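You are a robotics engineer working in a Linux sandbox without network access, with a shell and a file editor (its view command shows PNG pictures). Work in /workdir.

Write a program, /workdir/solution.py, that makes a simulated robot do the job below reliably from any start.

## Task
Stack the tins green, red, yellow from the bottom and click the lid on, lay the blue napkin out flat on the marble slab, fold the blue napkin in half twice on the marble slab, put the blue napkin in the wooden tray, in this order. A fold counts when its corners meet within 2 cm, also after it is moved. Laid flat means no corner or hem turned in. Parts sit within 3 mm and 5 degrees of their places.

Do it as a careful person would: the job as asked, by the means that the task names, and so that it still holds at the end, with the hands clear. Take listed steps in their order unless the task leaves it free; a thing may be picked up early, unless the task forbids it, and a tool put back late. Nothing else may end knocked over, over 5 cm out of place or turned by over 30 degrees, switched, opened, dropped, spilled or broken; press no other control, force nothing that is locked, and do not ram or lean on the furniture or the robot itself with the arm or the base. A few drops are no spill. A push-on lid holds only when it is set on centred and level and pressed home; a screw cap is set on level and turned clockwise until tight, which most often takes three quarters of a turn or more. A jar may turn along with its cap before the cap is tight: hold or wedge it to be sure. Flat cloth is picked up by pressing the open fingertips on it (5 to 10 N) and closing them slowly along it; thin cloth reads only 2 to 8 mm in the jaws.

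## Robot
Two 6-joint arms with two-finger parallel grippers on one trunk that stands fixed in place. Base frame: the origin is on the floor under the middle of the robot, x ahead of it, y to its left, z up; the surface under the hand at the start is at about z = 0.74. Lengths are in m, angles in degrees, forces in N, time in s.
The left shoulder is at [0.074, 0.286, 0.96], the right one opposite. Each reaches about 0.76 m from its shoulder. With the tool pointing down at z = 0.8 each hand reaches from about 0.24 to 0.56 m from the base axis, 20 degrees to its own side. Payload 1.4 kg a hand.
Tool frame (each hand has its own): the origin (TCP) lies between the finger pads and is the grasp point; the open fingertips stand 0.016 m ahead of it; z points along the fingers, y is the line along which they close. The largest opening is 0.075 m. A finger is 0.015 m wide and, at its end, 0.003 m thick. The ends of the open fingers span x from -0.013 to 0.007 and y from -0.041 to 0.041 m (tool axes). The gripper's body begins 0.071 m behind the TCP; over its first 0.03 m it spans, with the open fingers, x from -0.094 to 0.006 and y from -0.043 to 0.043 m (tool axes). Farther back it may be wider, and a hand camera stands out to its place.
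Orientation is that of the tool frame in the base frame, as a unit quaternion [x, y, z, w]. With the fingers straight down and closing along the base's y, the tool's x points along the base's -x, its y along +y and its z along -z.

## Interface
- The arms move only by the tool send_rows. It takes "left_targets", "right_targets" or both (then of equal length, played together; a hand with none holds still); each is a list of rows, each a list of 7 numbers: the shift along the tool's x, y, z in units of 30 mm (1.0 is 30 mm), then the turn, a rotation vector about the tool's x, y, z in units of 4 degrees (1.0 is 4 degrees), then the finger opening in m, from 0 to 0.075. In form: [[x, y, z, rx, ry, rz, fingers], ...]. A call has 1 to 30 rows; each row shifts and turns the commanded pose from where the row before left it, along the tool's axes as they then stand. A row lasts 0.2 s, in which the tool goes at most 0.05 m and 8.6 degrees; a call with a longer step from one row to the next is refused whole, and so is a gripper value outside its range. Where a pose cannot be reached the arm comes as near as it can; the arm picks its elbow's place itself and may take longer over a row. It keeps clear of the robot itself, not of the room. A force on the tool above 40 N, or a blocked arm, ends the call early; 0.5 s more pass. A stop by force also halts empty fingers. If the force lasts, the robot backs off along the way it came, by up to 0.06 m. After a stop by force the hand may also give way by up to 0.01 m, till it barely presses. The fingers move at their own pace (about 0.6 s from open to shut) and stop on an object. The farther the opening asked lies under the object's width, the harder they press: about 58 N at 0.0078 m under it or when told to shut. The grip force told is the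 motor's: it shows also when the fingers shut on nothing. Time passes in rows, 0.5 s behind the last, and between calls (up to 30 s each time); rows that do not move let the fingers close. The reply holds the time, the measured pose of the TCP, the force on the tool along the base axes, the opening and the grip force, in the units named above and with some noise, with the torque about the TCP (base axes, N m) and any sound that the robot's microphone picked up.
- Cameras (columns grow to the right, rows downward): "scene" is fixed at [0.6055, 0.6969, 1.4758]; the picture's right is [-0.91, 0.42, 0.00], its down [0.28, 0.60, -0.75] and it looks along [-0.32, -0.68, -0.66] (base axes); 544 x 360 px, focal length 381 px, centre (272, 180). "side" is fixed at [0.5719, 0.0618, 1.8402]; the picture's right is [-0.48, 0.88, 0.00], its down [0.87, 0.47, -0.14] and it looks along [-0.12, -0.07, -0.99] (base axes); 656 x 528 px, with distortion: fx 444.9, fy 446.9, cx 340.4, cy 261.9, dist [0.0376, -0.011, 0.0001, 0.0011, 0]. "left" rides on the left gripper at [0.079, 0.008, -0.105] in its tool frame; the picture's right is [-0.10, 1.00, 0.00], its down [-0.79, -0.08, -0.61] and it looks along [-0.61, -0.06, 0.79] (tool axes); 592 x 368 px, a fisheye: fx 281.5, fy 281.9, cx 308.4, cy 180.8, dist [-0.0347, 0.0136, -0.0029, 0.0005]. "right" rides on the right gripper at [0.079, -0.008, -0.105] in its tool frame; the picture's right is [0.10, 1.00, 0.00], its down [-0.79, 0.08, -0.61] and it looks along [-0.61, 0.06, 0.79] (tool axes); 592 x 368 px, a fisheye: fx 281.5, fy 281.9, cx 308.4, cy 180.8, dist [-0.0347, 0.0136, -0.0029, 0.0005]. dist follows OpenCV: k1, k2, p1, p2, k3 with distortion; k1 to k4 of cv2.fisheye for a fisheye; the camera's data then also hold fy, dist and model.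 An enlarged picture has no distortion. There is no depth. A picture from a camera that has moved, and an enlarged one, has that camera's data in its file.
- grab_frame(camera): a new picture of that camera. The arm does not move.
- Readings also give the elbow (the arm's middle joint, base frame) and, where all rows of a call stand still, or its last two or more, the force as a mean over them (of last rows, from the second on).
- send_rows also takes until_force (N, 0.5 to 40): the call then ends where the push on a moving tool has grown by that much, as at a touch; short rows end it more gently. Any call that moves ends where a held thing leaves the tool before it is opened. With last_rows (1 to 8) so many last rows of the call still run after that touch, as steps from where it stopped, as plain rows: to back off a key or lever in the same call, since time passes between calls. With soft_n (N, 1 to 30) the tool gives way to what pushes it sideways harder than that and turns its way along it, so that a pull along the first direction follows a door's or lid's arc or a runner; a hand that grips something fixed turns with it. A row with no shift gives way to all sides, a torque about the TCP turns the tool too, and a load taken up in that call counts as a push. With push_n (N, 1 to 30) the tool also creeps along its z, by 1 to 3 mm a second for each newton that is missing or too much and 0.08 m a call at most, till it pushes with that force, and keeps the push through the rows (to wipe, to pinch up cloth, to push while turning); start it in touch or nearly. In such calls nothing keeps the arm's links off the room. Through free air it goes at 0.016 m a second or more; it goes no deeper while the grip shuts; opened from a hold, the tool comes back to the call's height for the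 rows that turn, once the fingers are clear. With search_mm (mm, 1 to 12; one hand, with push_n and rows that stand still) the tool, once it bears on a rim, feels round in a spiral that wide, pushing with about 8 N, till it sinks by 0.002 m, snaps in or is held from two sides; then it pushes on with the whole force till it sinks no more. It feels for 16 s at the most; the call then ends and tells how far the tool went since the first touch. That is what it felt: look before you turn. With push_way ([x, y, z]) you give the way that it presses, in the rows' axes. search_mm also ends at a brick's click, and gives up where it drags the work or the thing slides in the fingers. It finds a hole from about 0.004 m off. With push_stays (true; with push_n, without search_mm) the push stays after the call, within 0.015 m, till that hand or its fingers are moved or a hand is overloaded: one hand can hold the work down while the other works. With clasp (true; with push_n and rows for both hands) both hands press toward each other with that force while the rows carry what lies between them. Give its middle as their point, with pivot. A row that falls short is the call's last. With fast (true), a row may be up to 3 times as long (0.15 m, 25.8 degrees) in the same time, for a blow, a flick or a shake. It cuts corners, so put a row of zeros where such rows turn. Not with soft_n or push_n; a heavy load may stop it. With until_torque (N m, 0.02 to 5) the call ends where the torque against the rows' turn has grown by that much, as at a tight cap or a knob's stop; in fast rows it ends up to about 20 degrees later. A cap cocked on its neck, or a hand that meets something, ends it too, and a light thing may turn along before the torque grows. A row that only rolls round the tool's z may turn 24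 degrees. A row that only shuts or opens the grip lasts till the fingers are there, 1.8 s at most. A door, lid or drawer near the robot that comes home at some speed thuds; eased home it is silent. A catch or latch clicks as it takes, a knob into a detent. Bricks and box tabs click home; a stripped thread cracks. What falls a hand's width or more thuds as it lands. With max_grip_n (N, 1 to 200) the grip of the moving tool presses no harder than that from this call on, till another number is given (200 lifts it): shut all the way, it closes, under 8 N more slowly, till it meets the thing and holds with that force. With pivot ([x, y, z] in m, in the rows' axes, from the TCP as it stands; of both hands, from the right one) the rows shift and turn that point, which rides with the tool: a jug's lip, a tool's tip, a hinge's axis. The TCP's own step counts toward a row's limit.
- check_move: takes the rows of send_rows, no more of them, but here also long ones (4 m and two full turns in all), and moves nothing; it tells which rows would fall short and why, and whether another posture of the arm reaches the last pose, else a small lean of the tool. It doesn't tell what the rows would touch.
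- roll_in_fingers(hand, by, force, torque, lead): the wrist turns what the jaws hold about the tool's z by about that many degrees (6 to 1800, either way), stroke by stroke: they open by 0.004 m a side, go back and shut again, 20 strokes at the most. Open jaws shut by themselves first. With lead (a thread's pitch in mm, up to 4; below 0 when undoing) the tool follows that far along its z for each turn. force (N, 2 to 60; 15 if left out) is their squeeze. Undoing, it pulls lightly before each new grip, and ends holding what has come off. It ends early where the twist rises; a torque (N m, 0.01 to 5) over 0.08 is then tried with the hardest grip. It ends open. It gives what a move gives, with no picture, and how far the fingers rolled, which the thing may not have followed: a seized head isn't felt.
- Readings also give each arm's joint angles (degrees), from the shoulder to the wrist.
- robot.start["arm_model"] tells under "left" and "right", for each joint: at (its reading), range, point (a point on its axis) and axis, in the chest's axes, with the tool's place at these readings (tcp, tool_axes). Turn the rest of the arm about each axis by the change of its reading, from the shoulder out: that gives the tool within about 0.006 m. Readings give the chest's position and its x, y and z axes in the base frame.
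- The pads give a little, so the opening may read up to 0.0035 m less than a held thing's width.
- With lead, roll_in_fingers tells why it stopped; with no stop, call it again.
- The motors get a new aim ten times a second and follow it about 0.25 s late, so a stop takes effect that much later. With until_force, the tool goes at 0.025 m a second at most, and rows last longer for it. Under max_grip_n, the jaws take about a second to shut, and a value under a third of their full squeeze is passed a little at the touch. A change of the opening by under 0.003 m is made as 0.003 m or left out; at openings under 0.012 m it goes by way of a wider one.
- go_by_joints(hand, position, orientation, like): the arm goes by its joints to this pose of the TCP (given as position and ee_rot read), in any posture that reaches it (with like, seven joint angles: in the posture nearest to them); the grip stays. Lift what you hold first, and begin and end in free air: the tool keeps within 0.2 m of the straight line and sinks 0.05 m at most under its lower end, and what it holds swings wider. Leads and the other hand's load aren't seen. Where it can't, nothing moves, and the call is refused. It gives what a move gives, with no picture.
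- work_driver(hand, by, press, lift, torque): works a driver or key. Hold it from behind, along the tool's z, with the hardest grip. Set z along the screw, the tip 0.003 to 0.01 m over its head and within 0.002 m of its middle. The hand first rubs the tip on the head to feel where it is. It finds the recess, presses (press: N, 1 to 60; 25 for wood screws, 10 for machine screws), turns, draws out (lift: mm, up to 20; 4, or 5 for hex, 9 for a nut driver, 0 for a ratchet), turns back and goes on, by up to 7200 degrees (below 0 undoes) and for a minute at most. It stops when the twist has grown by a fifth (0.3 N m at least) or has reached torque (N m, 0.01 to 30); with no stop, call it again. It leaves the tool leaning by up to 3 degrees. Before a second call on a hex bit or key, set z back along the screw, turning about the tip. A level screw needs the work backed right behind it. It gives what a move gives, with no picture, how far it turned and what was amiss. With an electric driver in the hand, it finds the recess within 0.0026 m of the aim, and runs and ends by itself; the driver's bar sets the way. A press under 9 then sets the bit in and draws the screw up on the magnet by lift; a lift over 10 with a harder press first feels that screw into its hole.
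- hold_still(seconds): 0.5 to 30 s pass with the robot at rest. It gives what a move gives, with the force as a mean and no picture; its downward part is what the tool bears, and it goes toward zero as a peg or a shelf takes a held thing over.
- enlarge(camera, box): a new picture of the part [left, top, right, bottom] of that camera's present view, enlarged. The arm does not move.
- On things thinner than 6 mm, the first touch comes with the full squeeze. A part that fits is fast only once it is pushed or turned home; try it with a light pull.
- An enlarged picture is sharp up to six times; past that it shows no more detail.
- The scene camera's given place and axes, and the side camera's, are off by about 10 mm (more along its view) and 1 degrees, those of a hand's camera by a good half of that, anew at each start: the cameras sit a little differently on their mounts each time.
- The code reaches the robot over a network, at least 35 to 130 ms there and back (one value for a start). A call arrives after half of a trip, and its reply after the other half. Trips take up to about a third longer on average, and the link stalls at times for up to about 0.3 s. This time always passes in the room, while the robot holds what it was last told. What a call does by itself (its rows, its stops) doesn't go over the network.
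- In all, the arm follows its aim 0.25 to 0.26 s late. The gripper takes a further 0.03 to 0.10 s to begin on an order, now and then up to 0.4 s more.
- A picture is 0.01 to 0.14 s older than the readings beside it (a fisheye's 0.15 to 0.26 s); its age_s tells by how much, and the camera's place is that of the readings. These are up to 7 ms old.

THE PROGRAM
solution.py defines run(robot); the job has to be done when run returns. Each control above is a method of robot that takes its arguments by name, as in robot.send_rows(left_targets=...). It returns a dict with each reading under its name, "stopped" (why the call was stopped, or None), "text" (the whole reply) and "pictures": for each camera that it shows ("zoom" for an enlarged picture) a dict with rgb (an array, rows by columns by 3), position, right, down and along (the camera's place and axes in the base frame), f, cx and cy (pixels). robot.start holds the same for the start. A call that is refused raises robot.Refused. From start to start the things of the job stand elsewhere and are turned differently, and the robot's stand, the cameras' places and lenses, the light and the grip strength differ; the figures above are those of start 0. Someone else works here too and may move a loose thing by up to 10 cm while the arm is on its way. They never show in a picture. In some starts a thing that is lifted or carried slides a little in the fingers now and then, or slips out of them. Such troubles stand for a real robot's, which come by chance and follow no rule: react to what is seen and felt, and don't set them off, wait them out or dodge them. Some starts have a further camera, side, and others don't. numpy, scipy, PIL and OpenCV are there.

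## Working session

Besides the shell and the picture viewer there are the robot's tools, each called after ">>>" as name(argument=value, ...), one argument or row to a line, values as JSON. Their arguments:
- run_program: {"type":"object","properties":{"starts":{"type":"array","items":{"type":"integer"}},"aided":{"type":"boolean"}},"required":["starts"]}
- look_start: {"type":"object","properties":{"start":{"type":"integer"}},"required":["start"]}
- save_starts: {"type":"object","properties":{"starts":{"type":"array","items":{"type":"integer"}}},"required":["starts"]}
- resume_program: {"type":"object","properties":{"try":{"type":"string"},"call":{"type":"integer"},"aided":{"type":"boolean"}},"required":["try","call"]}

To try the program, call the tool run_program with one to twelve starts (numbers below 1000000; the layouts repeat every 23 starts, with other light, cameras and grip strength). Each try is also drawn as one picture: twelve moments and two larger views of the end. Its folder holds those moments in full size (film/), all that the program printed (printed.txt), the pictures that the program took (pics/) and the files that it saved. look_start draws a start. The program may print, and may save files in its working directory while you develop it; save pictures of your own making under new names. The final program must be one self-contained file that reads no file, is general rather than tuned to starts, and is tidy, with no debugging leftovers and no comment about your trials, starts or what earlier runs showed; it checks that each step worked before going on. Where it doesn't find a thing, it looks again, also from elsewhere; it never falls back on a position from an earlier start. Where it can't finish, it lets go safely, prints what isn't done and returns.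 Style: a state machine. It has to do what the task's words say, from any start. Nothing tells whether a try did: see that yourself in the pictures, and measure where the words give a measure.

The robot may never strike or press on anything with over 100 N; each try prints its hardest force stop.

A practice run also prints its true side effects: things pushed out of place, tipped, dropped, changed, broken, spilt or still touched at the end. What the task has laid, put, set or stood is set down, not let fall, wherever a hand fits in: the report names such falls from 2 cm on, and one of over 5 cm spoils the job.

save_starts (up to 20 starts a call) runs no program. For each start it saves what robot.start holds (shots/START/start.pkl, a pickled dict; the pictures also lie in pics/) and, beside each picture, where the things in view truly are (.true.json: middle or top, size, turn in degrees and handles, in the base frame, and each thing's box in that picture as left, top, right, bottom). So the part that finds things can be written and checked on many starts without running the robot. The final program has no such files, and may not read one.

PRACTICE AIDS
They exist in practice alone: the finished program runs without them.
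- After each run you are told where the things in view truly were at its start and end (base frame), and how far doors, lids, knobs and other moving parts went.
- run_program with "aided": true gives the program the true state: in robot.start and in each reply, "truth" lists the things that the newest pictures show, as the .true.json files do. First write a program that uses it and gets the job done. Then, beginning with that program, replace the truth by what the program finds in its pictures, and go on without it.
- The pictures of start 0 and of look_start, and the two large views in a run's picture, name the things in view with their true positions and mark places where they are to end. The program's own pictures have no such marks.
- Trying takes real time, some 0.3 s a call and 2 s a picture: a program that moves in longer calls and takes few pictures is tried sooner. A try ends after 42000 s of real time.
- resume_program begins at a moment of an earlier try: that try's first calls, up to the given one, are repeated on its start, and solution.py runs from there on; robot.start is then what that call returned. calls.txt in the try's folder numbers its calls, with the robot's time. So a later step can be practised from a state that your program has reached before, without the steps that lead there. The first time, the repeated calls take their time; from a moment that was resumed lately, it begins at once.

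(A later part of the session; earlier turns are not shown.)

```bash
cd /workdir && cat src/e_cloth.py src/f_job.py
```

```text
# ---------------------------------------------------------------- handling cloth

@dataclass
class Bite:
    """A pinch at the cloth's edge: the point on the edge, the direction into the cloth, and how much that direction matters."""
    edge: np.ndarray
    inward: np.ndarray
    keenness: float = 3.0
    depth: float = 0.028
    dip: float = np.radians(2)
    later: callable = lambda poses, yaws: 0

    @classmethod
    def astride(cls, point, across, width, keenness=30.0):
        """A pinch with both fingertips on the cloth, which raises a ridge through a point."""
        return cls(point - (width / 2 - 0.01) * across, across, keenness, width - 0.01, 0.0)

    @property
    def width(self):
        return self.depth + 0.01

    @property
    def advance(self):
        """How the hand moves as it shuts, so that the cloth behind an edge stays where it is."""
        return (PP['adv'] * self.width if self.dip else 0) * self.inward

    @property
    def middle(self):
        return self.edge + (self.depth - self.width / 2) * self.inward


def drape(start, end, curve=1.25):
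    """Points from a high start to a low end along which hanging cloth is laid out without slack."""
    heights = np.linspace(1, 0, 7)[:, None]
    return end + level(start - end) * heights ** curve + (start - end) * UP * heights


class ClothHands:
    """Pinching cloth up, carrying it and letting it go, with one hand or both."""

    def __init__(self, rig):
        self.rig = rig
        self.holders, self.misses = [], 0

    # ------------------------------------------------------------ planning

    def pinch_options(self, arm, bite, other_balls):
        """The cheapest hand poses for a bite, the outer fingertip a little the lower, and their costs."""
        rolls, tilts = np.radians(combinations(np.arange(-112.5, 113, 7.5), np.arange(-42, 46, 6)))
        yaws = arm.outward(bite.middle) + rolls + wrap(bearing(bite.inward) - arm.outward(bite.middle), np.radians(7.5))
        fingertips = bite.middle + np.array([-1, 1])[:, None, None] * bite.width / 2 * heading(yaws + np.pi / 2)
        surfaces = self.rig.on_surface(np.concatenate([fingertips + offset for offset in ring(0, 0.012, 4)]))[..., 2]
        lowest_edge = np.clip(0.05 * tilts, -0.008, 0.006)[:, None] * AHEAD
        middles = at_height(fingertips.mean(0), surfaces.max(0) + bite.width / 2 * np.sin(bite.dip))
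        poses = hand_pose(middles, yaws, tilts) @ pose(np.eye(3), -lowest_edge)
        poses[:, :3, :3] = turn(bite.dip * np.cross(bite.inward, UP)) @ poses[:, :3, :3]
        askew = wrap(yaws + np.pi / 2 - bearing(bite.inward), np.pi)
        costs = (sum(self.rig.strain(arm, shifted(poses, lift * UP), 0.04, other_balls=other_balls) for lift in (0, 0.035))
                 + bite.keenness * askew ** 2 + bite.later(poses, yaws) + tilts ** 2 + 0.02 * rolls ** 2 + 200 * np.ptp(surfaces, axis=0))
        cheapest = np.argsort(costs)[:100]
        return poses[cheapest], costs[cheapest]

    def plan_pinches(self, bites):
        """A pose for each hand's bite, and their cost."""
        other_balls = NO_ARM if len(bites) == 2 else None
        poses, costs = zip(*(self.pinch_options(arm, bite, other_balls) for arm, bite in bites.items()))
        total = costs[0]
        if len(bites) == 2:
            first, second = (arm.balls(arm.solve(options)[0], 0.04) for arm, options in zip(bites, poses))
            apart = arms_apart(first[:, None], second)
            total = costs[0][:, None] + costs[1] + np.where(apart > 0.012, np.maximum(1 - apart / 0.04, 0), np.inf)
        picks = np.unravel_index(total.argmin(), total.shape)
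        return {arm: options[pick] for arm, options, pick in zip(bites, poses, picks)}, total.min()

    @staticmethod
    def overturn(arm, goal, twist):
        """The cost of pinching so that the wrist is overturned once it has made a twist on its way to a goal."""
        return lambda poses, yaws: 3 * np.maximum(np.abs(yaws + twist - arm.outward(goal)) - 1.85, 0) ** 2

    def stiff_carry(self, arm, way, turned):
        """The cost of pinching so that the hand, once turned, cannot keep its attitude along a way."""
        return lambda poses, yaws: 3 * np.minimum(self.rig.strain(arm, pose(turned @ poses[:, :3, :3], way[:, None]), 0.025, (), NO_ARM), 2).mean(0)

    def nearest_route(self, arm, start, wishes, other_balls):
        """Hand poses at the wished places; where reach and room demand it they lean about the held edge, or else wring it."""
        steps = np.array([-75, -58, -42, -28, -16, -7, 0, 7, 16, 28, 42, 58, 75])
        rolls, slants, leans = np.radians(combinations(steps[1:-1], steps, np.arange(-78, 79, 13)))
        closing = wishes[:, None, :3, 1]
        turns = yawed(rolls) @ turn(leans[:, None] * unit(np.cross(UP, closing))) @ turn(slants[:, None] * closing)
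        options = pose(turns @ wishes[:, None, :3, :3], wishes[:, None, :3, 3])
        late = 8 * np.linspace(0, 1, len(wishes))[:, None] ** 8
        costs = (0.5 + late) * leans ** 2 + (5 + late) * (rolls ** 2 + slants ** 2) + 100 * (arm.chain.solve(options)[1] < 0)
        kept = np.arange(len(wishes))[:, None], np.argsort(costs)[:, :600]
        costs = costs[kept] + 3 * self.rig.strain(arm, options[kept], 0.025, other_balls=other_balls)
        return self.rig.cheapest_route(arm, options[kept], costs, start)

    def plan_carry(self, starts, ways, twist=0.0, lean=0.0):
        """Routes through each hand's points, and their cost; the hands turn by twist and end leaning into the last leg."""
        ways = {arm: np.array([starts[arm][:3, 3], *way]) for arm, way in ways.items()}
        legs = np.diff(list(ways.values()), axis=1)
        counts = np.ceil(norm(legs).max(0) / 0.044).astype(int)
        shares = np.linspace(0, 1, counts.sum() + 1)[1:]
        lean_axis = np.cross(UP, unit(level(legs[:, -1].sum(0))))
        turns = turn(lean * shares[:, None] ** 2 * lean_axis) @ yawed(twist * np.minimum(2 * shares, 1))
        wishes = {arm: pose(turns @ starts[arm][:3, :3],
                            np.concatenate([np.linspace(a, b, n + 1)[1:] for a, b, n in zip(way, way[1:], counts)]))
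                  for arm, way in ways.items()}
        plans = []
        for order in itertools.permutations(ways):
            routes, total, balls = {}, 0.0, None if len(ways) == 1 else NO_ARM
            for arm in order:
                routes[arm], cost = self.nearest_route(arm, starts[arm], wishes[arm], balls)
                total, balls = total + cost, arm.balls(arm.solve(routes[arm])[0], 0.025)[:, None]
            plans.append((routes, total / len(shares)))
        return min(plans, key=lambda plan: plan[1])

    # ------------------------------------------------------------ doing

    @staticmethod
    def holds_cloth(arm, layers=1):
        return 0.0008 < arm.opening < 0.02

    def check_hold(self, arms):
        if not all(map(self.holds_cloth, arms)):
            raise Setback("the napkin slipped from the fingers")

    def pinch(self, bites, layers=1):
        """Presses each hand's fingertips on the cloth and shuts them slowly; after a miss they press harder."""
        rig = self.rig
        if len(bites) == 2:
            for arm in bites:
                rig.rest(arm)
        poses, cost = self.plan_pinches(bites)
        if np.isinf(cost):
            raise Setback("the napkin cannot be pinched there")
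        for arm, target in poses.items():
            rig.travel(arm, shifted(target, 0.035 * UP - 0.025 * target[:3, 2]), bites[arm].width)
        over = {arm: shifted(target, 0.007 * UP) for arm, target in poses.items()}
        rig.follow({arm: [shifted(target, 0.025 * UP), target] for arm, target in over.items()}, 0.015)
        rig.settle(over, 0.0012, 3)
        self.holders += bites
        rig.press({arm: -(6 + 2 * (self.misses % 3)) * UP for arm in bites}, 2, 0.006)
        rig.press({arm: (bite.dip!=0)*PP['pre'] * bite.inward for arm, bite in bites.items()}, 1)
        shut = np.r_[np.linspace(0, 0.65, 7)[1:], 1]
        try:
            rig.send({arm: arm.shifted_aims(shut[:, None] * bite.advance) for arm, bite in bites.items()},
                     {arm: (1 - shut) * bite.width for arm, bite in bites.items()})
        except Setback:
            rig.set_jaws(dict.fromkeys(bites, 0.0))
        self.misses = 0 if all(self.holds_cloth(arm, layers) for arm in bites) else self.misses + 1
        if self.misses:
            self.release(bites)
            raise Setback("the cloth did not come up between the fingers")

    def carry(self, ways, twist=0.0, lean=0.0, pace=0.03):
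        """Takes the holding hands through their points, pausing at the top."""
        routes, cost = self.plan_carry({arm: arm.pose for arm in ways}, ways, twist, lean)
        if np.isinf(cost):
            raise Setback("no free way for the napkin")
        heights = np.mean(list(routes.values()), axis=0)[:, 2, 3]
        stops = sorted({0, 1 + heights.argmax(), len(heights)})
        for first, last in zip(stops, stops[1:]):
            self.rig.follow({arm: route[first:last] for arm, route in routes.items()}, pace)
            self.check_hold(ways)

    def release(self, arms):
        """Opens the jaws and draws the fingers out backwards."""
        rig, arms = self.rig, list(arms)
        self.holders = [arm for arm in self.holders if arm not in arms]
        rig.set_jaws(dict.fromkeys(arms, 0.025))
        self.withdraw(arms)

    def withdraw(self, arms):
        steps = np.array([[0, 0.002], [0.012, 0.002], [0.024, 0.002], [0.035, 0.004], [0.04, 0.015], [0.04, 0.035]])
        self.rig.follow({arm: self.nearest_route(arm, arm.pose, shifted(arm.pose, steps @ [-arm.pose[:3, 2], UP]), None)[0]
                         for arm in arms}, 0.014)

    def lay_hem(self, landings, onward):
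        """Opens the jaws with the rear fingers at these poses, so that a turned hem unrolls; they then stroke it out and press it."""
        rig, tracks = self.rig, {}
        openings = np.array([0, 0, 0.016, 0.032, 0.048, 0.042, 0.036, 0.03, 0.024])
        shifts = np.c_[openings / 2, np.maximum.accumulate(openings) - openings]
        self.holders = []
        for arm, landing in landings.items():
            ahead = landing[:3, 1] * np.sign(landing[:3, 1] @ onward)
            tracks[arm] = arm.solve(shifted(landing, shifts @ [ahead, onward]))[0] + arm.aim - arm.angles
        rig.send(tracks, dict.fromkeys(landings, openings))
        rig.press(dict.fromkeys(landings, -5 * UP), 2, 0.008)
        self.withdraw(landings)

    def smooth(self, arm, spot, onward, height):
        """Strokes the shut fingertips at a height over a corner that curls up, and presses it down at a spot."""
        rig = self.rig
        poses, cost = self.plan_pinches({arm: Bite.astride(spot, onward, 0.0)})
        if np.isfinite(cost):
            end = shifted(poses[arm], height * UP)
            start = shifted(end, 0.001 * UP - 0.035 * onward)
            rig.travel(arm, shifted(start, 0.03 * UP), 0.0)
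            for target, pace in ((start, 0.015), (end, 0.008)):
                rig.go(arm, target, pace)
                rig.settle({arm: target}, 0.0015, 2)
            rig.press({arm: -6 * UP}, 2, 0.004)
            rig.follow({arm: [shifted(arm.pose, 0.003 * UP), shifted(end, 0.03 * UP)]}, 0.015)

    def plan_slide(self, arm, start, goal, twist, facing, leads):
        """The cost of sliding cloth with an arm, that arm, and its hand's poses."""
        rig, best_lead = self.rig, leads[0]
        yaws, tilts, leads = combinations(facing + np.radians(np.arange(0, 360, 15)), np.radians(np.arange(-40, 41, 10)), leads)
        shares = np.linspace(0, 1, int(max(norm(goal - start) / 0.014, abs(twist) / 0.08)) + 4)[:, None]
        chords = shares * np.sinc(shares * twist / 2 / np.pi) / np.sinc(twist / 2 / np.pi)
        middles = start + chords[..., None] * (yawed((shares - 1) * twist / 2) @ (goal - start))
        tips = middles + leads[:, None] * heading(facing + shares * twist)
        poses = hand_pose(at_height(tips, rig.slab.centre[2] + 0.006), yaws + shares * twist, tilts)
        stations = poses[np.linspace(0, len(poses) - 1, 5).astype(int)]
        costs = (sum(rig.strain(arm, shifted(stations, lift * UP), JAW_OPEN, (), NO_ARM).sum(0) for lift in (0, 0.035))
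                 + 2 * wrap(yaws - facing, np.pi) ** 2 + tilts ** 2 + 30 * np.abs(leads - best_lead)
                 + 300 * np.maximum(rig.slab.beyond(tips).max(0) + 0.015, 0))
        return costs.min(), arm, poses[:, costs.argmin()]

    def slide(self, start, goal, twist, facing, leads):
        """Moves flat cloth like a sheet, its middle from start to goal, under open fingertips that face a bearing.

        They press at one of the leads ahead of its middle, the first if they can.
        """
        rig = self.rig
        cost, arm, poses = min((self.plan_slide(arm, start, goal, twist, facing, leads) for arm in rig.arms), key=lambda plan: plan[0])
        if np.isinf(cost):
            raise Setback("the napkin cannot be slid there")
        rig.rest(rig.other(arm))
        rig.travel(arm, shifted(poses[0], 0.035 * UP))
        rig.go(arm, poses[0], 0.015)
        rig.settle({arm: poses[0]}, 0.0015, 2)
        rig.press({arm: -6 * UP}, 3)
        angles, touched = arm.solve(poses)[0], arm.tip
        track = angles + arm.chain.torques(angles, poses[:, :3, 3], -6 * UP) / JOINT_STIFFNESS
        rig.send({arm: track[1:] - track[0] + arm.aim})
        lag = level(poses[-1, :3, 3] - poses[0, :3, 3] + touched - arm.tip)
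        rig.swing({arm: arm.aim + arm.solve(shifted(poses[-1], lag))[0] - angles[-1]}, 0.012)
        rig.swing({arm: arm.solve(shifted(arm.pose, 0.002 * UP))[0]}, 0.015)
        rig.go(arm, shifted(poses[-1], 0.035 * UP), 0.015)


# ---------------------------------------------------------------- the job

class Job:
    """The state machine: each state is a method that returns the name of the next one."""

    def __init__(self, robot):
        self.rig = Rig(robot)
        self.tiffin = Tiffin(self.rig)
        self.napkin = Napkin(self.rig)
        self.state = "calibrate"
        self.folds, self.scrapes, self.leeway = 0, 0, 1.0
        self.visits = collections.Counter()

    def calibrate(self):
        self.rig.locate_slab()
        self.rig.calibrate()
        return "find_parts"

    def find_parts(self):
        if self.tiffin.next is None:
            return "find_napkin"
        self.tiffin.survey()
        return "move_part"

    def move_part(self):
        self.tiffin.move_next()
        return "move_part" if self.tiffin.next else "find_napkin"

    def find_napkin(self):
        self.napkin.search()
        return self.next_for_napkin()

    def next_for_napkin(self):
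        """The state that follows from how the napkin lies; a fold only counts while the napkin keeps its shape."""
        napkin = self.napkin
        if self.folds == 2 and napkin.is_quartered():
            napkin.locate_tray()
            return "done" if napkin.is_in_tray() else "put_away"
        if self.folds == 1 and napkin.is_halved():
            return "fold_twice" if napkin.misplacement(napkin.lane) < self.leeway else "centre"
        self.folds = 0
        if napkin.is_flat():
            return "fold_once" if napkin.misplacement(napkin.home) < self.leeway else "centre"
        if napkin.is_nearly_flat() and self.scrapes < 3:
            return "scrape"
        if napkin.shows_near_hem():
            return "lay_flat"
        return "draw_out" if self.rig.right.distance(napkin.cloth.outline).min() < 0.62 else "fetch"

    def fetch(self):
        self.napkin.fetch()
        return "find_napkin"

    def draw_out(self):
        self.napkin.draw_out()
        return "stretch"

    def stretch(self):
        self.napkin.stretch()
        return self.next_for_napkin()

    def lay_flat(self):
        self.scrapes, self.leeway = 0, 1.0
        self.napkin.lay_flat()
        return self.next_for_napkin()

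    def scrape(self):
        self.scrapes += 1
        self.napkin.scrape()
        return self.next_for_napkin()

    def centre(self):
        self.leeway += 0.4
        self.napkin.centre(self.napkin.lane if self.folds else self.napkin.home)
        return self.next_for_napkin()

    def fold_once(self):
        self.folds = 1 if self.napkin.fold_once() <= FOLD_TOLERANCE else 0
        return self.next_for_napkin()

    def fold_twice(self):
        self.folds = 2 if self.napkin.fold_twice() <= FOLD_TOLERANCE else 0
        return self.next_for_napkin()

    def put_away(self):
        self.napkin.put_away()
        return self.next_for_napkin()

    def make_safe(self):
        self.tiffin.put_back()
        self.napkin.put_down()

    def step(self):
        try:
            self.state = getattr(self, self.state)()
        except (Setback, self.rig.robot.Refused) as setback:
            self.note(setback)
            self.state = {"calibrate": "calibrate", "find_parts": "find_parts", "move_part": "find_parts"}.get(self.state, "find_napkin")
            with contextlib.suppress(Setback, self.rig.robot.Refused):
                self.make_safe()

    def note(self, setback):
        pass

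    def run(self):
        while self.state != "done" and self.visits[self.state] < (12 if self.state in ("move_part", "change_grip") else 7):
            self.visits[self.state] += 1
            self.step()


def run(robot):
    Job(robot).run()
```

```bash
cd /workdir && cat src/a_geometry.py src/c_rig.py
```

```text
"""Stacks and closes a tiffin, then spreads a napkin, folds it twice and puts it in the tray.

Everything is measured with the hand cameras. The marble slab serves as the target against
which the arms are calibrated, and as the reference in every later picture.
"""
import collections
import contextlib
import functools
import itertools
from dataclasses import dataclass

import cv2
import numpy as np
from scipy import ndimage
from scipy.optimize import least_squares
from scipy.spatial.distance import cdist
from scipy.spatial.transform import Rotation

HANDS = ("left", "right")
AHEAD, LEFT, UP = np.eye(3)
FINGERS_DOWN = np.diag([-1.0, 1.0, -1.0])

TABLE_HEIGHT = 0.74
SLAB_SIDE, SLAB_THICKNESS = 0.37, 0.01
MARBLE_TINT = np.array([1.06, 1.0, 0.87])

# A tin is placed by the middle line of its bead, the lid by its outer edge.
RIM_RADIUS, RIM_HEIGHT, BEAD_RADIUS = 0.0428, 0.0445, 0.00175
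LID_RADIUS, LID_HEIGHT, KNOB_HEIGHT = 0.045, 0.0065, 0.0215
TIN_PITCH, LID_PITCH = 0.04, 0.002
SCAN_STEP = 0.00025

NAPKIN_SIDE, FOLD_TOLERANCE = 0.31, 0.013
TRAY_SIDE, TRAY_WALL, TRAY_FLOOR, TRAY_HEIGHT = 0.215, 0.005, 0.005, 0.022

JAW_OPEN = 0.075
TIP_AHEAD = 0.016
JOINT_STIFFNESS = np.array([75.0, 75.0, 75.0, 10.0, 10.0, 10.0])


class Setback(Exception):
    """A step did not work out; the job may look again and retry."""


# ---------------------------------------------------------------- geometry

def norm(v):
    return np.linalg.norm(v, axis=-1)


def unit(v):
    v = np.asarray(v, float)
    return v / np.maximum(norm(v), 1e-12)[..., None]


def turn(rotvec):
    rotvec = np.array(rotvec, float)
    return Rotation.from_rotvec(rotvec.reshape(-1, 3)).as_matrix().reshape(rotvec.shape + (3,))


def rotvec_of(matrix):
    return Rotation.from_matrix(matrix).as_rotvec()


def turn_onto(a, b):
    """The smallest rotation that takes direction a to direction b."""
    a, b = unit(a), unit(b)
    axis = np.cross(a, b)
    return turn(unit(axis) * np.arctan2(norm(axis), a @ b))


def pose(axes, origin):
    origin = np.asarray(origin, float)
    result = np.zeros(np.broadcast_shapes(np.shape(axes)[:-2], origin.shape[:-1]) + (4, 4))
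    result[..., :3, :3], result[..., :3, 3], result[..., 3, 3] = axes, origin, 1
    return result


def small_pose(six):
    return pose(turn(six[3:6]), six[:3])


def inverse(frame):
    back = np.swapaxes(frame[..., :3, :3], -1, -2)
    return pose(back, -(back @ frame[..., :3, 3:])[..., 0])


def apply(frame, points):
    """Points given in a frame, in its parent's axes; a stack of frames gives a stack of point lists."""
    origin = frame[:3, 3] if frame.ndim == 2 else frame[..., None, :3, 3]
    return np.asarray(points, float) @ np.swapaxes(frame[..., :3, :3], -1, -2) + origin


def shifted(frame, shift):
    return pose(frame[..., :3, :3], frame[..., :3, 3] + shift)


def blend(a, b, shares):
    shares = np.asarray(shares)[..., None]
    axes = a[:3, :3] @ turn(shares * rotvec_of(a[:3, :3].T @ b[:3, :3]))
    return pose(axes, a[:3, 3] + shares * (b[:3, 3] - a[:3, 3]))


def gap(a, b):
    """Distance (m) and angle (degrees) between two poses."""
    step = inverse(a) @ b
    return norm(step[..., :3, 3]), np.degrees(norm(rotvec_of(step[..., :3, :3])))


def at_height(xy, z):
    xy = np.asarray(xy, float)[..., :2]
    return np.concatenate([xy, np.broadcast_to(z, xy.shape[:-1])[..., None]], axis=-1)


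def level(v):
    return at_height(v, 0.0)


def heading(angle):
    return np.stack([np.cos(angle), np.sin(angle), np.zeros_like(angle, float)], axis=-1)


def bearing(v):
    return np.arctan2(v[..., 1], v[..., 0])


def wrap(angle, period=2 * np.pi):
    return (angle + period / 2) % period - period / 2


def yawed(angle):
    return turn(np.asarray(angle)[..., None] * UP)


def ring(centre, radius, count=12):
    return centre + radius * heading(np.arange(count) * 2 * np.pi / count)


def disc(centre, radius):
    return np.concatenate([ring(centre, radius), ring(centre, 0.6 * radius, 8), ring(centre, 0.25 * radius, 4)])


def combinations(*ranges):
    return [axis.ravel() for axis in np.meshgrid(*ranges, indexing="ij")]


def hand_pose(tip, yaw, tilt, towards=None):
    """Fingers down at tip, the camera facing yaw, then tilted to point towards a bearing (yaw if none)."""
    axis = np.cross(heading(yaw if towards is None else towards), UP)
    return pose(turn(axis * np.asarray(tilt)[..., None]) @ yawed(yaw) @ FINGERS_DOWN, tip)


@dataclass
class Square:
    """A level square, given by the middle of its top."""
    centre: np.ndarray
    yaw: float
    side: float

    def outward(self, index):
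        return heading(self.yaw + np.asarray(index) * np.pi / 2)

    def outline(self, per_side=1):
        sides, shares = combinations(np.arange(4), np.linspace(-1, 1, per_side, endpoint=False))
        return self.centre + self.side / 2 * (self.outward(sides) + shares[:, None] * self.outward(sides + 1))

    def beyond(self, points):
        """How far points lie outside of the square, seen from above."""
        return np.abs((points - self.centre) @ self.outward([0, 1]).T).max(-1) - self.side / 2


# ---------------------------------------------------------------- arm kinematics

class Chain:
    """One arm up to the point between its fingertips: a turret, three parallel hinges, a yaw and a roll."""

    def __init__(self, model, chest):
        used = [i for i, axis in enumerate(model["axis"]) if norm(axis) > 0.5]
        self.home = np.radians(model["at"])[used]
        self.limits = np.radians(model["range"])[used]
        self.points = apply(chest, model["point"])[used]
        self.axes = unit(np.array(model["axis"])[used] @ chest[:3, :3].T)
        tool_axes = turn(rotvec_of(np.array(model["tool_axes"]).T))
        self.tool = chest @ pose(tool_axes, model["tcp"] + TIP_AHEAD * tool_axes[:, 2])
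        self.foot = self.points[0]
        along = np.linalg.lstsq(np.c_[self.axes[4], -self.axes[5]], self.points[5] - self.points[4], rcond=None)[0]
        self.points[4] = self.points[5] = self.points[5] + along[1] * self.axes[5]
        self.wrist_in_tool = apply(inverse(self.tool), self.points[5])
        outward = unit(np.cross(self.axes[1], UP))
        outward *= np.sign(outward @ (self.points[3] - self.foot))
        flat = np.c_[(self.points - self.foot) @ outward, self.points[:, 2]]
        self.shoulder = flat[1]
        self.lengths = norm(np.diff(flat[1:5], axis=0))
        hinge, last_link = np.cross(outward, UP), unit(self.points[4] - self.points[3])
        natural = [UP, hinge, hinge, hinge, np.cross(last_link, hinge), self.tool[:3, 2]]
        self.signs = np.sign(np.sum(self.axes * natural, axis=1))
        self.zero = self.home - self.signs * self._natural_angles(self.tool)[0]

    def links(self, angles):
        """The motion of each link from its home place."""
        turns = turn(self.axes * (angles - self.home)[..., None])
        steps = pose(turns, self.points - (turns @ self.points[..., None])[..., 0])
        return np.stack(list(itertools.accumulate(np.moveaxis(steps, -3, 0), np.matmul)), axis=-3)

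    def forward(self, angles):
        return self.links(angles)[..., 5, :, :] @ self.tool

    def joints(self, angles):
        """A point on each joint's axis, and the axes."""
        links = self.links(angles)
        turns = links[..., :3, :3]
        return (turns @ self.points[..., None])[..., 0] + links[..., :3, 3], (turns @ self.axes[..., None])[..., 0]

    def torques(self, angles, point, force):
        """The joint torques that exert a force at a point of the hand."""
        points, axes = self.joints(angles)
        return np.sum(np.cross(point[..., None, :] - points, force) * axes, -1)

    def _natural_angles(self, tool):
        x_axis, z_axis = tool[..., :3, 0], tool[..., :3, 2]
        wrist = tool[..., :3, :3] @ self.wrist_in_tool + tool[..., :3, 3]
        swing = bearing(wrist - self.foot)
        outward = heading(swing)
        hinge = np.cross(outward, UP)
        pitch = np.arctan2(z_axis[..., 2], np.sum(z_axis * outward, -1))
        yaw = np.arcsin(np.clip(np.sum(z_axis * hinge, -1), -1, 1))
        yaw_axis = unit(np.cross(z_axis, hinge))
        roll = np.arctan2(np.sum(np.cross(yaw_axis, x_axis) * z_axis, -1), np.sum(yaw_axis * x_axis, -1))
        upper, fore, last = self.lengths
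        reach = norm((wrist - self.foot)[..., :2]) - last * np.cos(pitch) - self.shoulder[0]
        rise = wrist[..., 2] - last * np.sin(pitch) - self.shoulder[1]
        cosine = (reach ** 2 + rise ** 2 - upper ** 2 - fore ** 2) / (2 * upper * fore)
        bend = -np.arccos(np.clip(cosine, -1, 1))
        lift = np.arctan2(rise, reach) - np.arctan2(fore * np.sin(bend), upper + fore * np.cos(bend))
        return np.stack([swing, lift, bend, wrap(pitch - lift - bend), yaw, roll], -1), cosine

    def solve(self, tool):
        """Joint angles for tool poses, and the degrees left to the nearest limit or to a straight elbow."""
        natural, cosine = self._natural_angles(tool)
        angles = self.zero + self.signs * natural
        room = np.minimum(angles - self.limits[:, 0], self.limits[:, 1] - angles).min(-1)
        elbow_room = -natural[..., 2] - np.radians(12) - 3 * np.maximum(cosine - 1, 0)
        return angles, np.degrees(np.minimum(room, elbow_room))


# ---------------------------------------------------------------- the arms

# Balls that wrap the hand: x, y, z from the shut fingertips, the share of the opening that adds to y, and the radius.
HAND_BALLS = np.array([[x, side * y, z, side / 2, radius]
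                       for x, y, z, radius in [(-0.003, 0.001, -0.012, 0.012), (-0.014, 0.003, -0.042, 0.021),
                                               (-0.015, 0.008, -0.078, 0.025), (-0.07, 0.008, -0.078, 0.025)]
                       for side in (-1, 1)] + [[0.083, 0, -0.128, 0, 0.025], [-0.044, 0, -0.11, 0, 0.05]])
ARM_RADII = np.r_[HAND_BALLS[:, 4], 0.045, 0.045, 0.05, 0.045, 0.045, 0.055, 0.045, 0.045, 0.055]
NO_ARM = np.zeros((len(ARM_RADII), 3))
OPEN_FINGERTIPS = np.array([[0.0064, -0.039, -0.001], [0.0064, 0.039, -0.001]])
FINGER_SHAPE = np.array([[0.009, -0.002, 0.002], [0.009, 0.006, 0.002], [-0.008, -0.002, 0.002],
                         [-0.06, -0.002, -0.085], [0.004, -0.002, -0.085], [0.004, 0.03, -0.085]])
PALM_SHAPE = np.array(list(itertools.product((-0.094, 0.008), (-0.046, 0.046), (-0.08, -0.117))))


def arms_apart(balls, others):
    squares = np.sum(balls ** 2, -1)[..., None] + np.sum(others ** 2, -1)[..., None, :] - 2 * balls @ np.swapaxes(others, -1, -2)
    return (np.sqrt(np.abs(squares)) - ARM_RADII[:, None] - ARM_RADII).min((-1, -2))


class Arm:
    """One arm: its readings, what it was last told, and how its true pose differs from the read one."""

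    # Spreads of the calibrated errors: joint zeros, sag per N m, the camera's mount and the arm's.
    SPREAD = np.r_[np.radians([0.6, 0.6, 0.6, 3, 2.5, 3]), np.radians([0.01, 0.04, 0.04, 0.3, 0.3, 0.3]),
                   [0.008] * 3, np.radians([0.5] * 3), [0.004] * 3, np.radians([0.3, 1.0, 0.1])]
    SAG = np.radians([0, 0.14, 0, 0.35, 0.7, 0])
    PLAY = np.radians(0.12)

    def __init__(self, name, start):
        self.name = name
        chest = pose(np.array(start["chest axes"]).T, start["chest position"])
        self.chain = Chain(start["arm_model"][name], chest)
        self.lens = View(start["pictures"][name])
        self.mount = inverse(self.chain.tool) @ self.lens.frame
        self.errors = np.zeros(len(self.SPREAD))
        self.play = np.zeros(6)
        self.balance = np.ones(3, np.float32)
        self.read(start)
        self.aim = self.angles
        self.jaw = self.opening

    def read(self, reply):
        axes = Rotation.from_quat(reply[self.name + "_ee_rot"]).as_matrix()
        self.angles = self.chain.solve(pose(axes, reply[self.name + "_position"] + TIP_AHEAD * axes[:, 2]))[0]
        self.opening = float(np.clip(reply[self.name + "_opening"], 0, JAW_OPEN))
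        self.squeeze = reply[self.name + "_finger_force"]
        self.force = np.array(reply.get(self.name + "_mean force", reply[self.name + "_wrist_force"]))

    def _bend(self, angles, errors):
        """True minus read joint angles."""
        hand = self.chain.forward(angles) @ np.array([-0.04, 0, -0.12, 1])
        return errors[:6] + (self.SAG + errors[6:12]) * self.chain.torques(angles, hand[..., :3], -10 * UP)

    def _stand(self, errors):
        """How the whole arm is displaced; the readings are about right in the home posture."""
        home = self.chain.forward(self.chain.home + self._bend(self.chain.home, errors))
        return shifted(small_pose(errors[18:]), self.chain.tool[:3, 3]) @ pose(np.eye(3), -home[:3, 3])

    def true_pose(self, angles, errors=None, play=None):
        errors = self.errors if errors is None else errors
        bent = angles + self._bend(angles, errors) + (self.play if play is None else play)
        return self._stand(errors) @ self.chain.forward(bent)

    def camera_in_hand(self, errors=None):
        errors = self.errors if errors is None else errors
        return self.mount @ small_pose(errors[12:18])

    def solve(self, target):
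        """The joint readings at which the hand truly has a pose, and the degrees of room there."""
        angles, room = self.chain.solve(inverse(self._stand(self.errors)) @ target)
        angles = angles - self._bend(angles, self.errors) - self.play
        return angles, np.minimum(self.chain.solve(self.chain.forward(angles))[1], room + 2)

    @property
    def pose(self):
        return self.true_pose(self.angles)

    @property
    def tip(self):
        return self.pose[:3, 3]

    def shifted_aims(self, shifts):
        return self.solve(shifted(self.true_pose(self.aim), shifts))[0]

    def rows(self, track, openings):
        """The rows for send_rows that lead through a list of joint aims."""
        poses = self.chain.forward(track) @ pose(np.eye(3), -TIP_AHEAD * UP)
        steps = inverse(poses[:-1]) @ poses[1:]
        return np.c_[steps[:, :3, 3] / 0.03, np.degrees(rotvec_of(steps[:, :3, :3])) / 4, np.broadcast_to(openings, len(steps))]

    def outward(self, point):
        return bearing(point - self.chain.foot)

    def distance(self, point):
        return norm(level(point - self.chain.foot))

    def balls(self, angles, opening=None):
        """The middles of balls with ARM_RADII that wrap the arm, from the fingertips to the shoulder."""
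        points, axes = self.chain.joints(angles)
        shoulder, elbow, knuckle, wrist = np.moveaxis(points[..., 1:5, :], -2, 0)
        motor = wrist - 0.06 * self.chain.signs[4] * axes[..., 4, :]
        limbs = np.stack([motor, wrist, *np.linspace(knuckle, elbow, 4), *np.linspace(elbow, shoulder, 4)[1:]], -2)
        hand = HAND_BALLS[:, :3] + HAND_BALLS[:, 3:4] * [0, self.opening if opening is None else opening, 0]
        return np.concatenate([apply(self.true_pose(angles), hand), limbs], -2)


class Rig:
    """Both arms with their cameras, and what they have to keep clear of."""
< truncated lines 355-429 >
... tracks, jaws=None):
        """Plays one list of joint aims per arm, a row each; a step that is too long for a row is halved."""
        tracks = {arm: np.array([arm.aim, *track]) for arm, track in tracks.items()}
        rows = {arm: arm.rows(track, (jaws or {}).get(arm, arm.jaw)) for arm, track in tracks.items()}
        too_long = np.any([(norm(steps[:, :3]) > 1.63) | (norm(steps[:, 3:6]) > 2.1) for steps in rows.values()], axis=0)
        if too_long.any():
            long = np.flatnonzero(too_long)
            return self.send({arm: np.insert(track[1:], long, (track[long] + track[long + 1]) / 2, 0) for arm, track in tracks.items()},
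                             {arm: np.repeat(steps[:, 6], 1 + too_long) for arm, steps in rows.items()})
        for first in range(0, len(too_long), 30):
            reply = self.robot.send_rows(**{arm.name + "_targets": rows[arm][first:first + 30].tolist() for arm in rows})
            self.note(reply)
            for arm, track in tracks.items():
                arm.aim, arm.jaw = track[:first + 31][-1], rows[arm][:first + 30][-1, 6]
            if reply["stopped"] or "out of reach" in reply["text"]:
                for arm in tracks:
                    arm.aim = arm.angles
                raise Setback(f"the arm was stopped: {reply['stopped'] or 'out of reach'}")

    def swing(self, goals, pace=0.045):
        """Moves arms straight in joint space."""
        count = 1
        while True:
            tracks = {arm: np.linspace(arm.aim, goal, count + 1) for arm, goal in goals.items()}
            steps = [gap(arm.chain.forward(track[:-1]), arm.chain.forward(track[1:])) for arm, track in tracks.items()]
            excess = max(max(way.max() / pace, angle.max() / 8) for way, angle in steps)
            if excess <= 1:
                return self.send({arm: track[1:] for arm, track in tracks.items()})
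            count = int(np.ceil(count * excess))

    def follow(self, routes, pace=0.03):
        """Moves hands together along straight lines through lists of poses; pace is in metres a row."""
        routes = {arm: np.array([arm.true_pose(arm.aim), *route]) for arm, route in routes.items()}
        needs = [np.maximum(way / pace, angle / 7) for way, angle in (gap(r[:-1], r[1:]) for r in routes.values())]
        counts = np.maximum(np.ceil(np.max(needs, axis=0)), 1).astype(int)
        tracks = {}
        for arm, route in routes.items():
            poses = np.concatenate([blend(a, b, np.arange(1, n + 1) / n) for a, b, n in zip(route, route[1:], counts)])
            angles, room = arm.solve(poses)
            if room.min() < -12:
                raise Setback(f"the {arm.name} arm cannot follow its way")
            tracks[arm] = np.clip(angles, *arm.chain.limits.T)
        self.send(tracks)

    def go(self, arm, target, pace=0.03):
        self.follow({arm: [target]}, pace)

    def travel(self, arm, target, opening=JAW_OPEN):
        """Takes an empty hand to a pose, by a detour if something is in the way."""
        goal, widest = arm.solve(target)[0], max(opening, arm.opening)
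        arm.jaw = opening
        need = min(0.025, self.clearance(arm, np.array([arm.angles, goal]), widest).min() - 0.003)
        if self.clearance(arm, np.linspace(arm.angles, goal, 25), widest).min() < need:
            middle = (arm.angles + goal) / 2
            vias = middle + self.random.normal(size=(200, 6)) * np.linspace(0.1, 0.6, 200)[:, None]
            vias, room = arm.chain.solve(arm.chain.forward(vias))
            vias = vias[room > 3]
            ways = np.concatenate([np.linspace(arm.angles, vias, 14), np.linspace(vias, goal, 14)])
            clear = self.clearance(arm, ways, widest).min(0)
            if clear.max() < min(need, 0.003):
                raise Setback(f"no free way for the {arm.name} arm")
            self.swing({arm: vias[np.argmax(np.minimum(clear, need) - 0.002 * norm(vias - middle))]})
        self.swing({arm: goal})

    def settle(self, targets, within=0.001, tries=8):
        """Nudges the aims until the joints' friction and sag no longer keep the hands off their poses."""
        for _ in range(tries):
            aims = {}
            for arm, target in targets.items():
                way, angle = gap(arm.pose, target)
                if way > within or angle > 1.0:
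                    aims[arm] = arm.aim + np.clip(arm.solve(target)[0] - arm.angles, -0.03, 0.03)
            if not aims:
                break
            self.swing(aims)

    def press(self, forces, rows=2, air=0.0):
        """Goes through a gap of air, then shifts the aims so that the soft joints add these forces at the fingertips."""
        tracks = {}
        for arm, force in forces.items():
            touch = arm.shifted_aims(air * unit(force))
            tracks[arm] = np.linspace(touch, touch + arm.chain.torques(arm.angles, arm.tip, force) / JOINT_STIFFNESS, rows + 1)
        self.send(tracks)

    def set_jaws(self, openings):
        self.send({arm: [arm.aim] for arm in openings}, openings)

    def rest_pose(self, arm):
        side = np.sign(arm.chain.foot[1])
        return hand_pose(at_height(arm.chain.foot + 0.27 * heading(0.7 * side), 1.03), 0.7 * side, 0.4)

    def rest(self, arm):
        if gap(arm.pose, self.rest_pose(arm))[0] > 0.03:
            self.travel(arm, self.rest_pose(arm))

    # ------------------------------------------------------------ looking

    def sight(self, arm, poses, points):
        """Which points the camera would see, past its open fingers and the other arm, from hand poses."""
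        cameras = poses @ arm.camera_in_hand()
        local = apply(inverse(cameras), points)
        across, down = np.moveaxis(local[..., :2] / np.maximum(local[..., 2:], 1e-3), -1, 0)
        past_fingers = (down < -0.16 + 0.7 * np.clip(np.abs(across) - 0.35, 0, 0.6)) | ((np.abs(across) < 0.18) & (down < 0.2))
        other = self.other(arm)
        eyes = cameras[..., None, :3, 3]
        balls = other.balls(other.angles) - eyes
        rays = unit(points - eyes)
        along = np.maximum(rays @ np.swapaxes(balls, -1, -2), 0)
        past_arm = (norm(balls)[..., None, :] ** 2 - along ** 2 > ARM_RADII ** 2)[..., 2:].all(-1)
        return past_fingers & past_arm & (np.abs(across) < 1.0) & (down > -1.05)

    def lookouts(self, arm, middle, heights, count=6000):
        """Reachable, clear hand poses around a point, and their joint angles."""
        random = self.random.uniform
        swing = arm.outward(middle) + random(-0.7, 0.7, count)
        tips = at_height(arm.chain.foot + random(0.15, 0.62, (count, 1)) * heading(swing), self.table + random(*heights, count))
        poses = hand_pose(tips, swing + random(-1.8, 1.8, count), random(0, 0.9, count), swing + random(-1.2, 1.2, count))
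        poses = poses[(arm.chain.solve(poses)[1] > 7) & (tips[:, 0] > 0.24) & (np.abs(swing) < 1.2)]
        angles = arm.solve(poses)[0]
        clear = self.clearance(arm, angles) > 0.03
        return poses[clear], angles[clear]

    def go_look(self, arm, points, steepness=1.0, away_from=None):
        """Takes an open hand to where its camera sees the points at about that sine of slope, and returns the view."""
        poses, angles = self.lookouts(arm, points.mean(0), (0.14, 0.45))
        eyes = (poses @ arm.camera_in_hand())[:, :3, 3]
        score = (4 * self.sight(arm, poses, points).mean(1) - 2 * np.abs(unit(eyes[:, None] - points)[..., 2] - steepness).mean(1)
                 - 0.05 * np.abs(angles - arm.angles).max(1))
        if away_from is not None:
            score += 3 * np.minimum(norm(eyes - away_from), 0.2)
        best = np.argsort(-score)[:30]
        direct = self.clearance(arm, np.linspace(arm.angles, angles[best], 12)[2:]).min(0) > 0.025
        for choice in best[np.argsort(-score[best] - 0.3 * direct)][::10]:
            with contextlib.suppress(Setback):
                self.travel(arm, poses[choice])
                return self.look(arm, points)
        raise Setback(f"the {arm.name} arm cannot get to where it would see")

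    def snapshot(self, arm, points):
        """An enlarged picture from a hand's camera that takes in the points, with the robot masked out."""
        self.wait()
        lens = arm.lens
        lens.frame = arm.pose @ arm.camera_in_hand()
        pixels = np.clip(lens.project(points), [60, 0], lens.size - [60, 0])
        low = np.minimum(pixels.min(0), lens.size - 100)
        box = np.r_[low, np.maximum(pixels.max(0), low + [100, 40])]
        view = View(self.robot.enlarge(camera=arm.name, box=[int(v) for v in box])["pictures"]["zoom"], arm.balance)
        view.frame = lens.frame
        view.cover(apply(arm.pose, PALM_SHAPE))
        for side in (-1, 1):
            view.cover(apply(arm.pose, (FINGER_SHAPE + [0, arm.opening / 2, 0]) * [1, side, 1]))
        other = self.other(arm)
        for middle, radius in zip(other.balls(other.angles), ARM_RADII):
            view.cover(middle + ring(0, radius) @ turn_onto(UP, middle - view.eye).T)
        return view

    def register(self, arm, view, spread, doubts):
        """Corrects a view's pose, and the arm's play with it, by the slab's edges; returns those edges."""
        def camera(play):
            return arm.true_pose(arm.angles, play=play) @ arm.camera_in_hand()

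        for doubt in doubts:
            edges = slab_edges(view, self.slab, doubt)
            arm.play = least_squares(lambda play: np.r_[edge_misfit(camera(play), edges, self.slab), play / spread],
                                     np.zeros(6), loss="soft_l1", x_scale=0.01).x
            view.frame = camera(arm.play)
        return edges

    def look(self, arm, points):
        arm.play = np.zeros(6)
        view = self.snapshot(arm, points)
        self.register(arm, view, Arm.PLAY, [0.02])
        return view

    # ------------------------------------------------------------ calibrating

    def locate_slab(self):
        """Finds the slab roughly, from the hands' present places or else from others."""
        for swing in (None, 0.0, -0.6, 0.6):
            if swing is not None:
                self.swing({arm: arm.solve(hand_pose(at_height(arm.chain.foot + 0.27 * heading(swing), 1.0), swing, 0.25))[0]
                            for arm in self.arms})
            cameras = HANDS + ("scene",)
            views = [View(self.robot.grab_frame(camera=name)["pictures"][name]) for name in cameras]
            score, slab = max((find_slab(view) for view in views), key=lambda found: found[0])
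            if score > 0.45:
                self.slab = slab
                return
        raise Setback("the marble slab is not in sight")

    def measure_fingertips(self, arm):
        """Holds the open fingers in front of the slab and returns the rays to their tips."""
        poses, angles = self.lookouts(arm, self.slab.centre, (0.12, 0.2))
        eyes = (poses @ arm.camera_in_hand())[:, None, :3, 3]
        rays = unit(apply(poses, OPEN_FINGERTIPS) - eyes)
        behind = eyes + rays * (self.slab.centre[2] - eyes[..., 2:]) / np.minimum(rays[..., 2:], -0.01)
        order = np.argsort(self.slab.beyond(behind).max(1) + 0.02 * np.abs(angles - arm.angles).max(1))
        for choice in order[:40:10]:
            self.travel(arm, poses[choice])
            tips = apply(arm.pose, OPEN_FINGERTIPS)
            view = self.snapshot(arm, apply(arm.pose, ring(0, 0.058)))
            rays = find_fingertips(view, view.project(tips))
            if rays is not None:
                return rays
        raise Setback(f"the {arm.name} fingertips cannot be made out")

    def sight_slab(self, arm, count=10):
        """Views the slab from postures that differ much; returns joint angles, view and edge rays for each."""
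        outline = self.slab.outline(8)
        poses, angles = self.lookouts(arm, self.slab.centre, (0.12, 0.35))
        seen = self.sight(arm, poses, outline).mean(1)
        good = seen >= min(0.6, np.percentile(seen, 90))
        poses, angles, chosen = poses[good], angles[good], [seen[good].argmax()]
        weights = np.array([2, 2, 1.5, 2, 2, 0.7])
        while len(chosen) < count:
            chosen.append(norm((angles[:, None] - angles[chosen]) * weights).min(1).argmax())
        sightings = []
        while chosen:
            nearest = min(chosen, key=lambda i: np.abs(angles[i] - arm.angles).max())
            chosen.remove(nearest)
            self.travel(arm, poses[nearest])
            view = self.snapshot(arm, Square(self.slab.centre, self.slab.yaw, SLAB_SIDE + 0.08).outline(4))
            edges = self.register(arm, view, 0.06, [0.13, 0.05, 0.012])
            arm.play = np.zeros(6)
            if len(set(edges[:, 0])) >= 3:
                sightings.append((arm.angles, view, edges))
        if len(sightings) < 6:
            raise Setback(f"the {arm.name} camera saw too little of the slab")
        return list(zip(*sightings))

    def calibrate(self):
        """Fits both arms' errors and the slab's place to views of the slab and of the fingertips."""
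        angles, views, edges, tips = {}, {}, {}, {}
        for arm in self.arms:
            self.rest(self.other(arm))
            angles[arm], views[arm], edges[arm] = self.sight_slab(arm)
            tips[arm] = self.measure_fingertips(arm)
        spread = np.r_[0.05, 0.05, 0.003, 0.1, Arm.SPREAD, Arm.SPREAD]

        def unpack(values):
            values = values * spread
            slab = Square(self.slab.centre + values[:3], self.slab.yaw + values[3], SLAB_SIDE)
            return slab, dict(zip(self.arms, values[4:].reshape(2, -1)))

        def cameras(arm, errors):
            return arm.true_pose(np.array(angles[arm]), errors[arm]) @ arm.camera_in_hand(errors[arm])

        def misfit(values):
            slab, errors = unpack(values)
            parts = [values]
            for arm in self.arms:
                rays = unit(apply(inverse(arm.camera_in_hand(errors[arm])), OPEN_FINGERTIPS))
                parts.append((rays - tips[arm]).ravel() / 0.002)
                parts += [edge_misfit(camera, seen, slab) / 2 for camera, seen in zip(cameras(arm, errors), edges[arm])]
            return np.concatenate(parts)

        values = np.zeros(len(spread))
        for doubt in (0.015, 0.006, 0.004):
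            values = least_squares(misfit, values, loss="soft_l1", max_nfev=25, ftol=1e-4).x
            slab, errors = unpack(values)
            for arm in self.arms:
                for view, camera in zip(views[arm], cameras(arm, errors)):
                    view.frame = camera
                edges[arm] = [slab_edges(view, slab, doubt) for view in views[arm]]
        if np.median(np.abs(misfit(values))) > 0.7 or min(sum(map(len, edges[arm])) for arm in self.arms) < 500:
            raise Setback("the views of the slab do not agree")
        self.slab = slab
        for arm in self.arms:
            arm.errors = errors[arm]
            arm.balance = arm.balance * white_balance(views[arm], slab)
```

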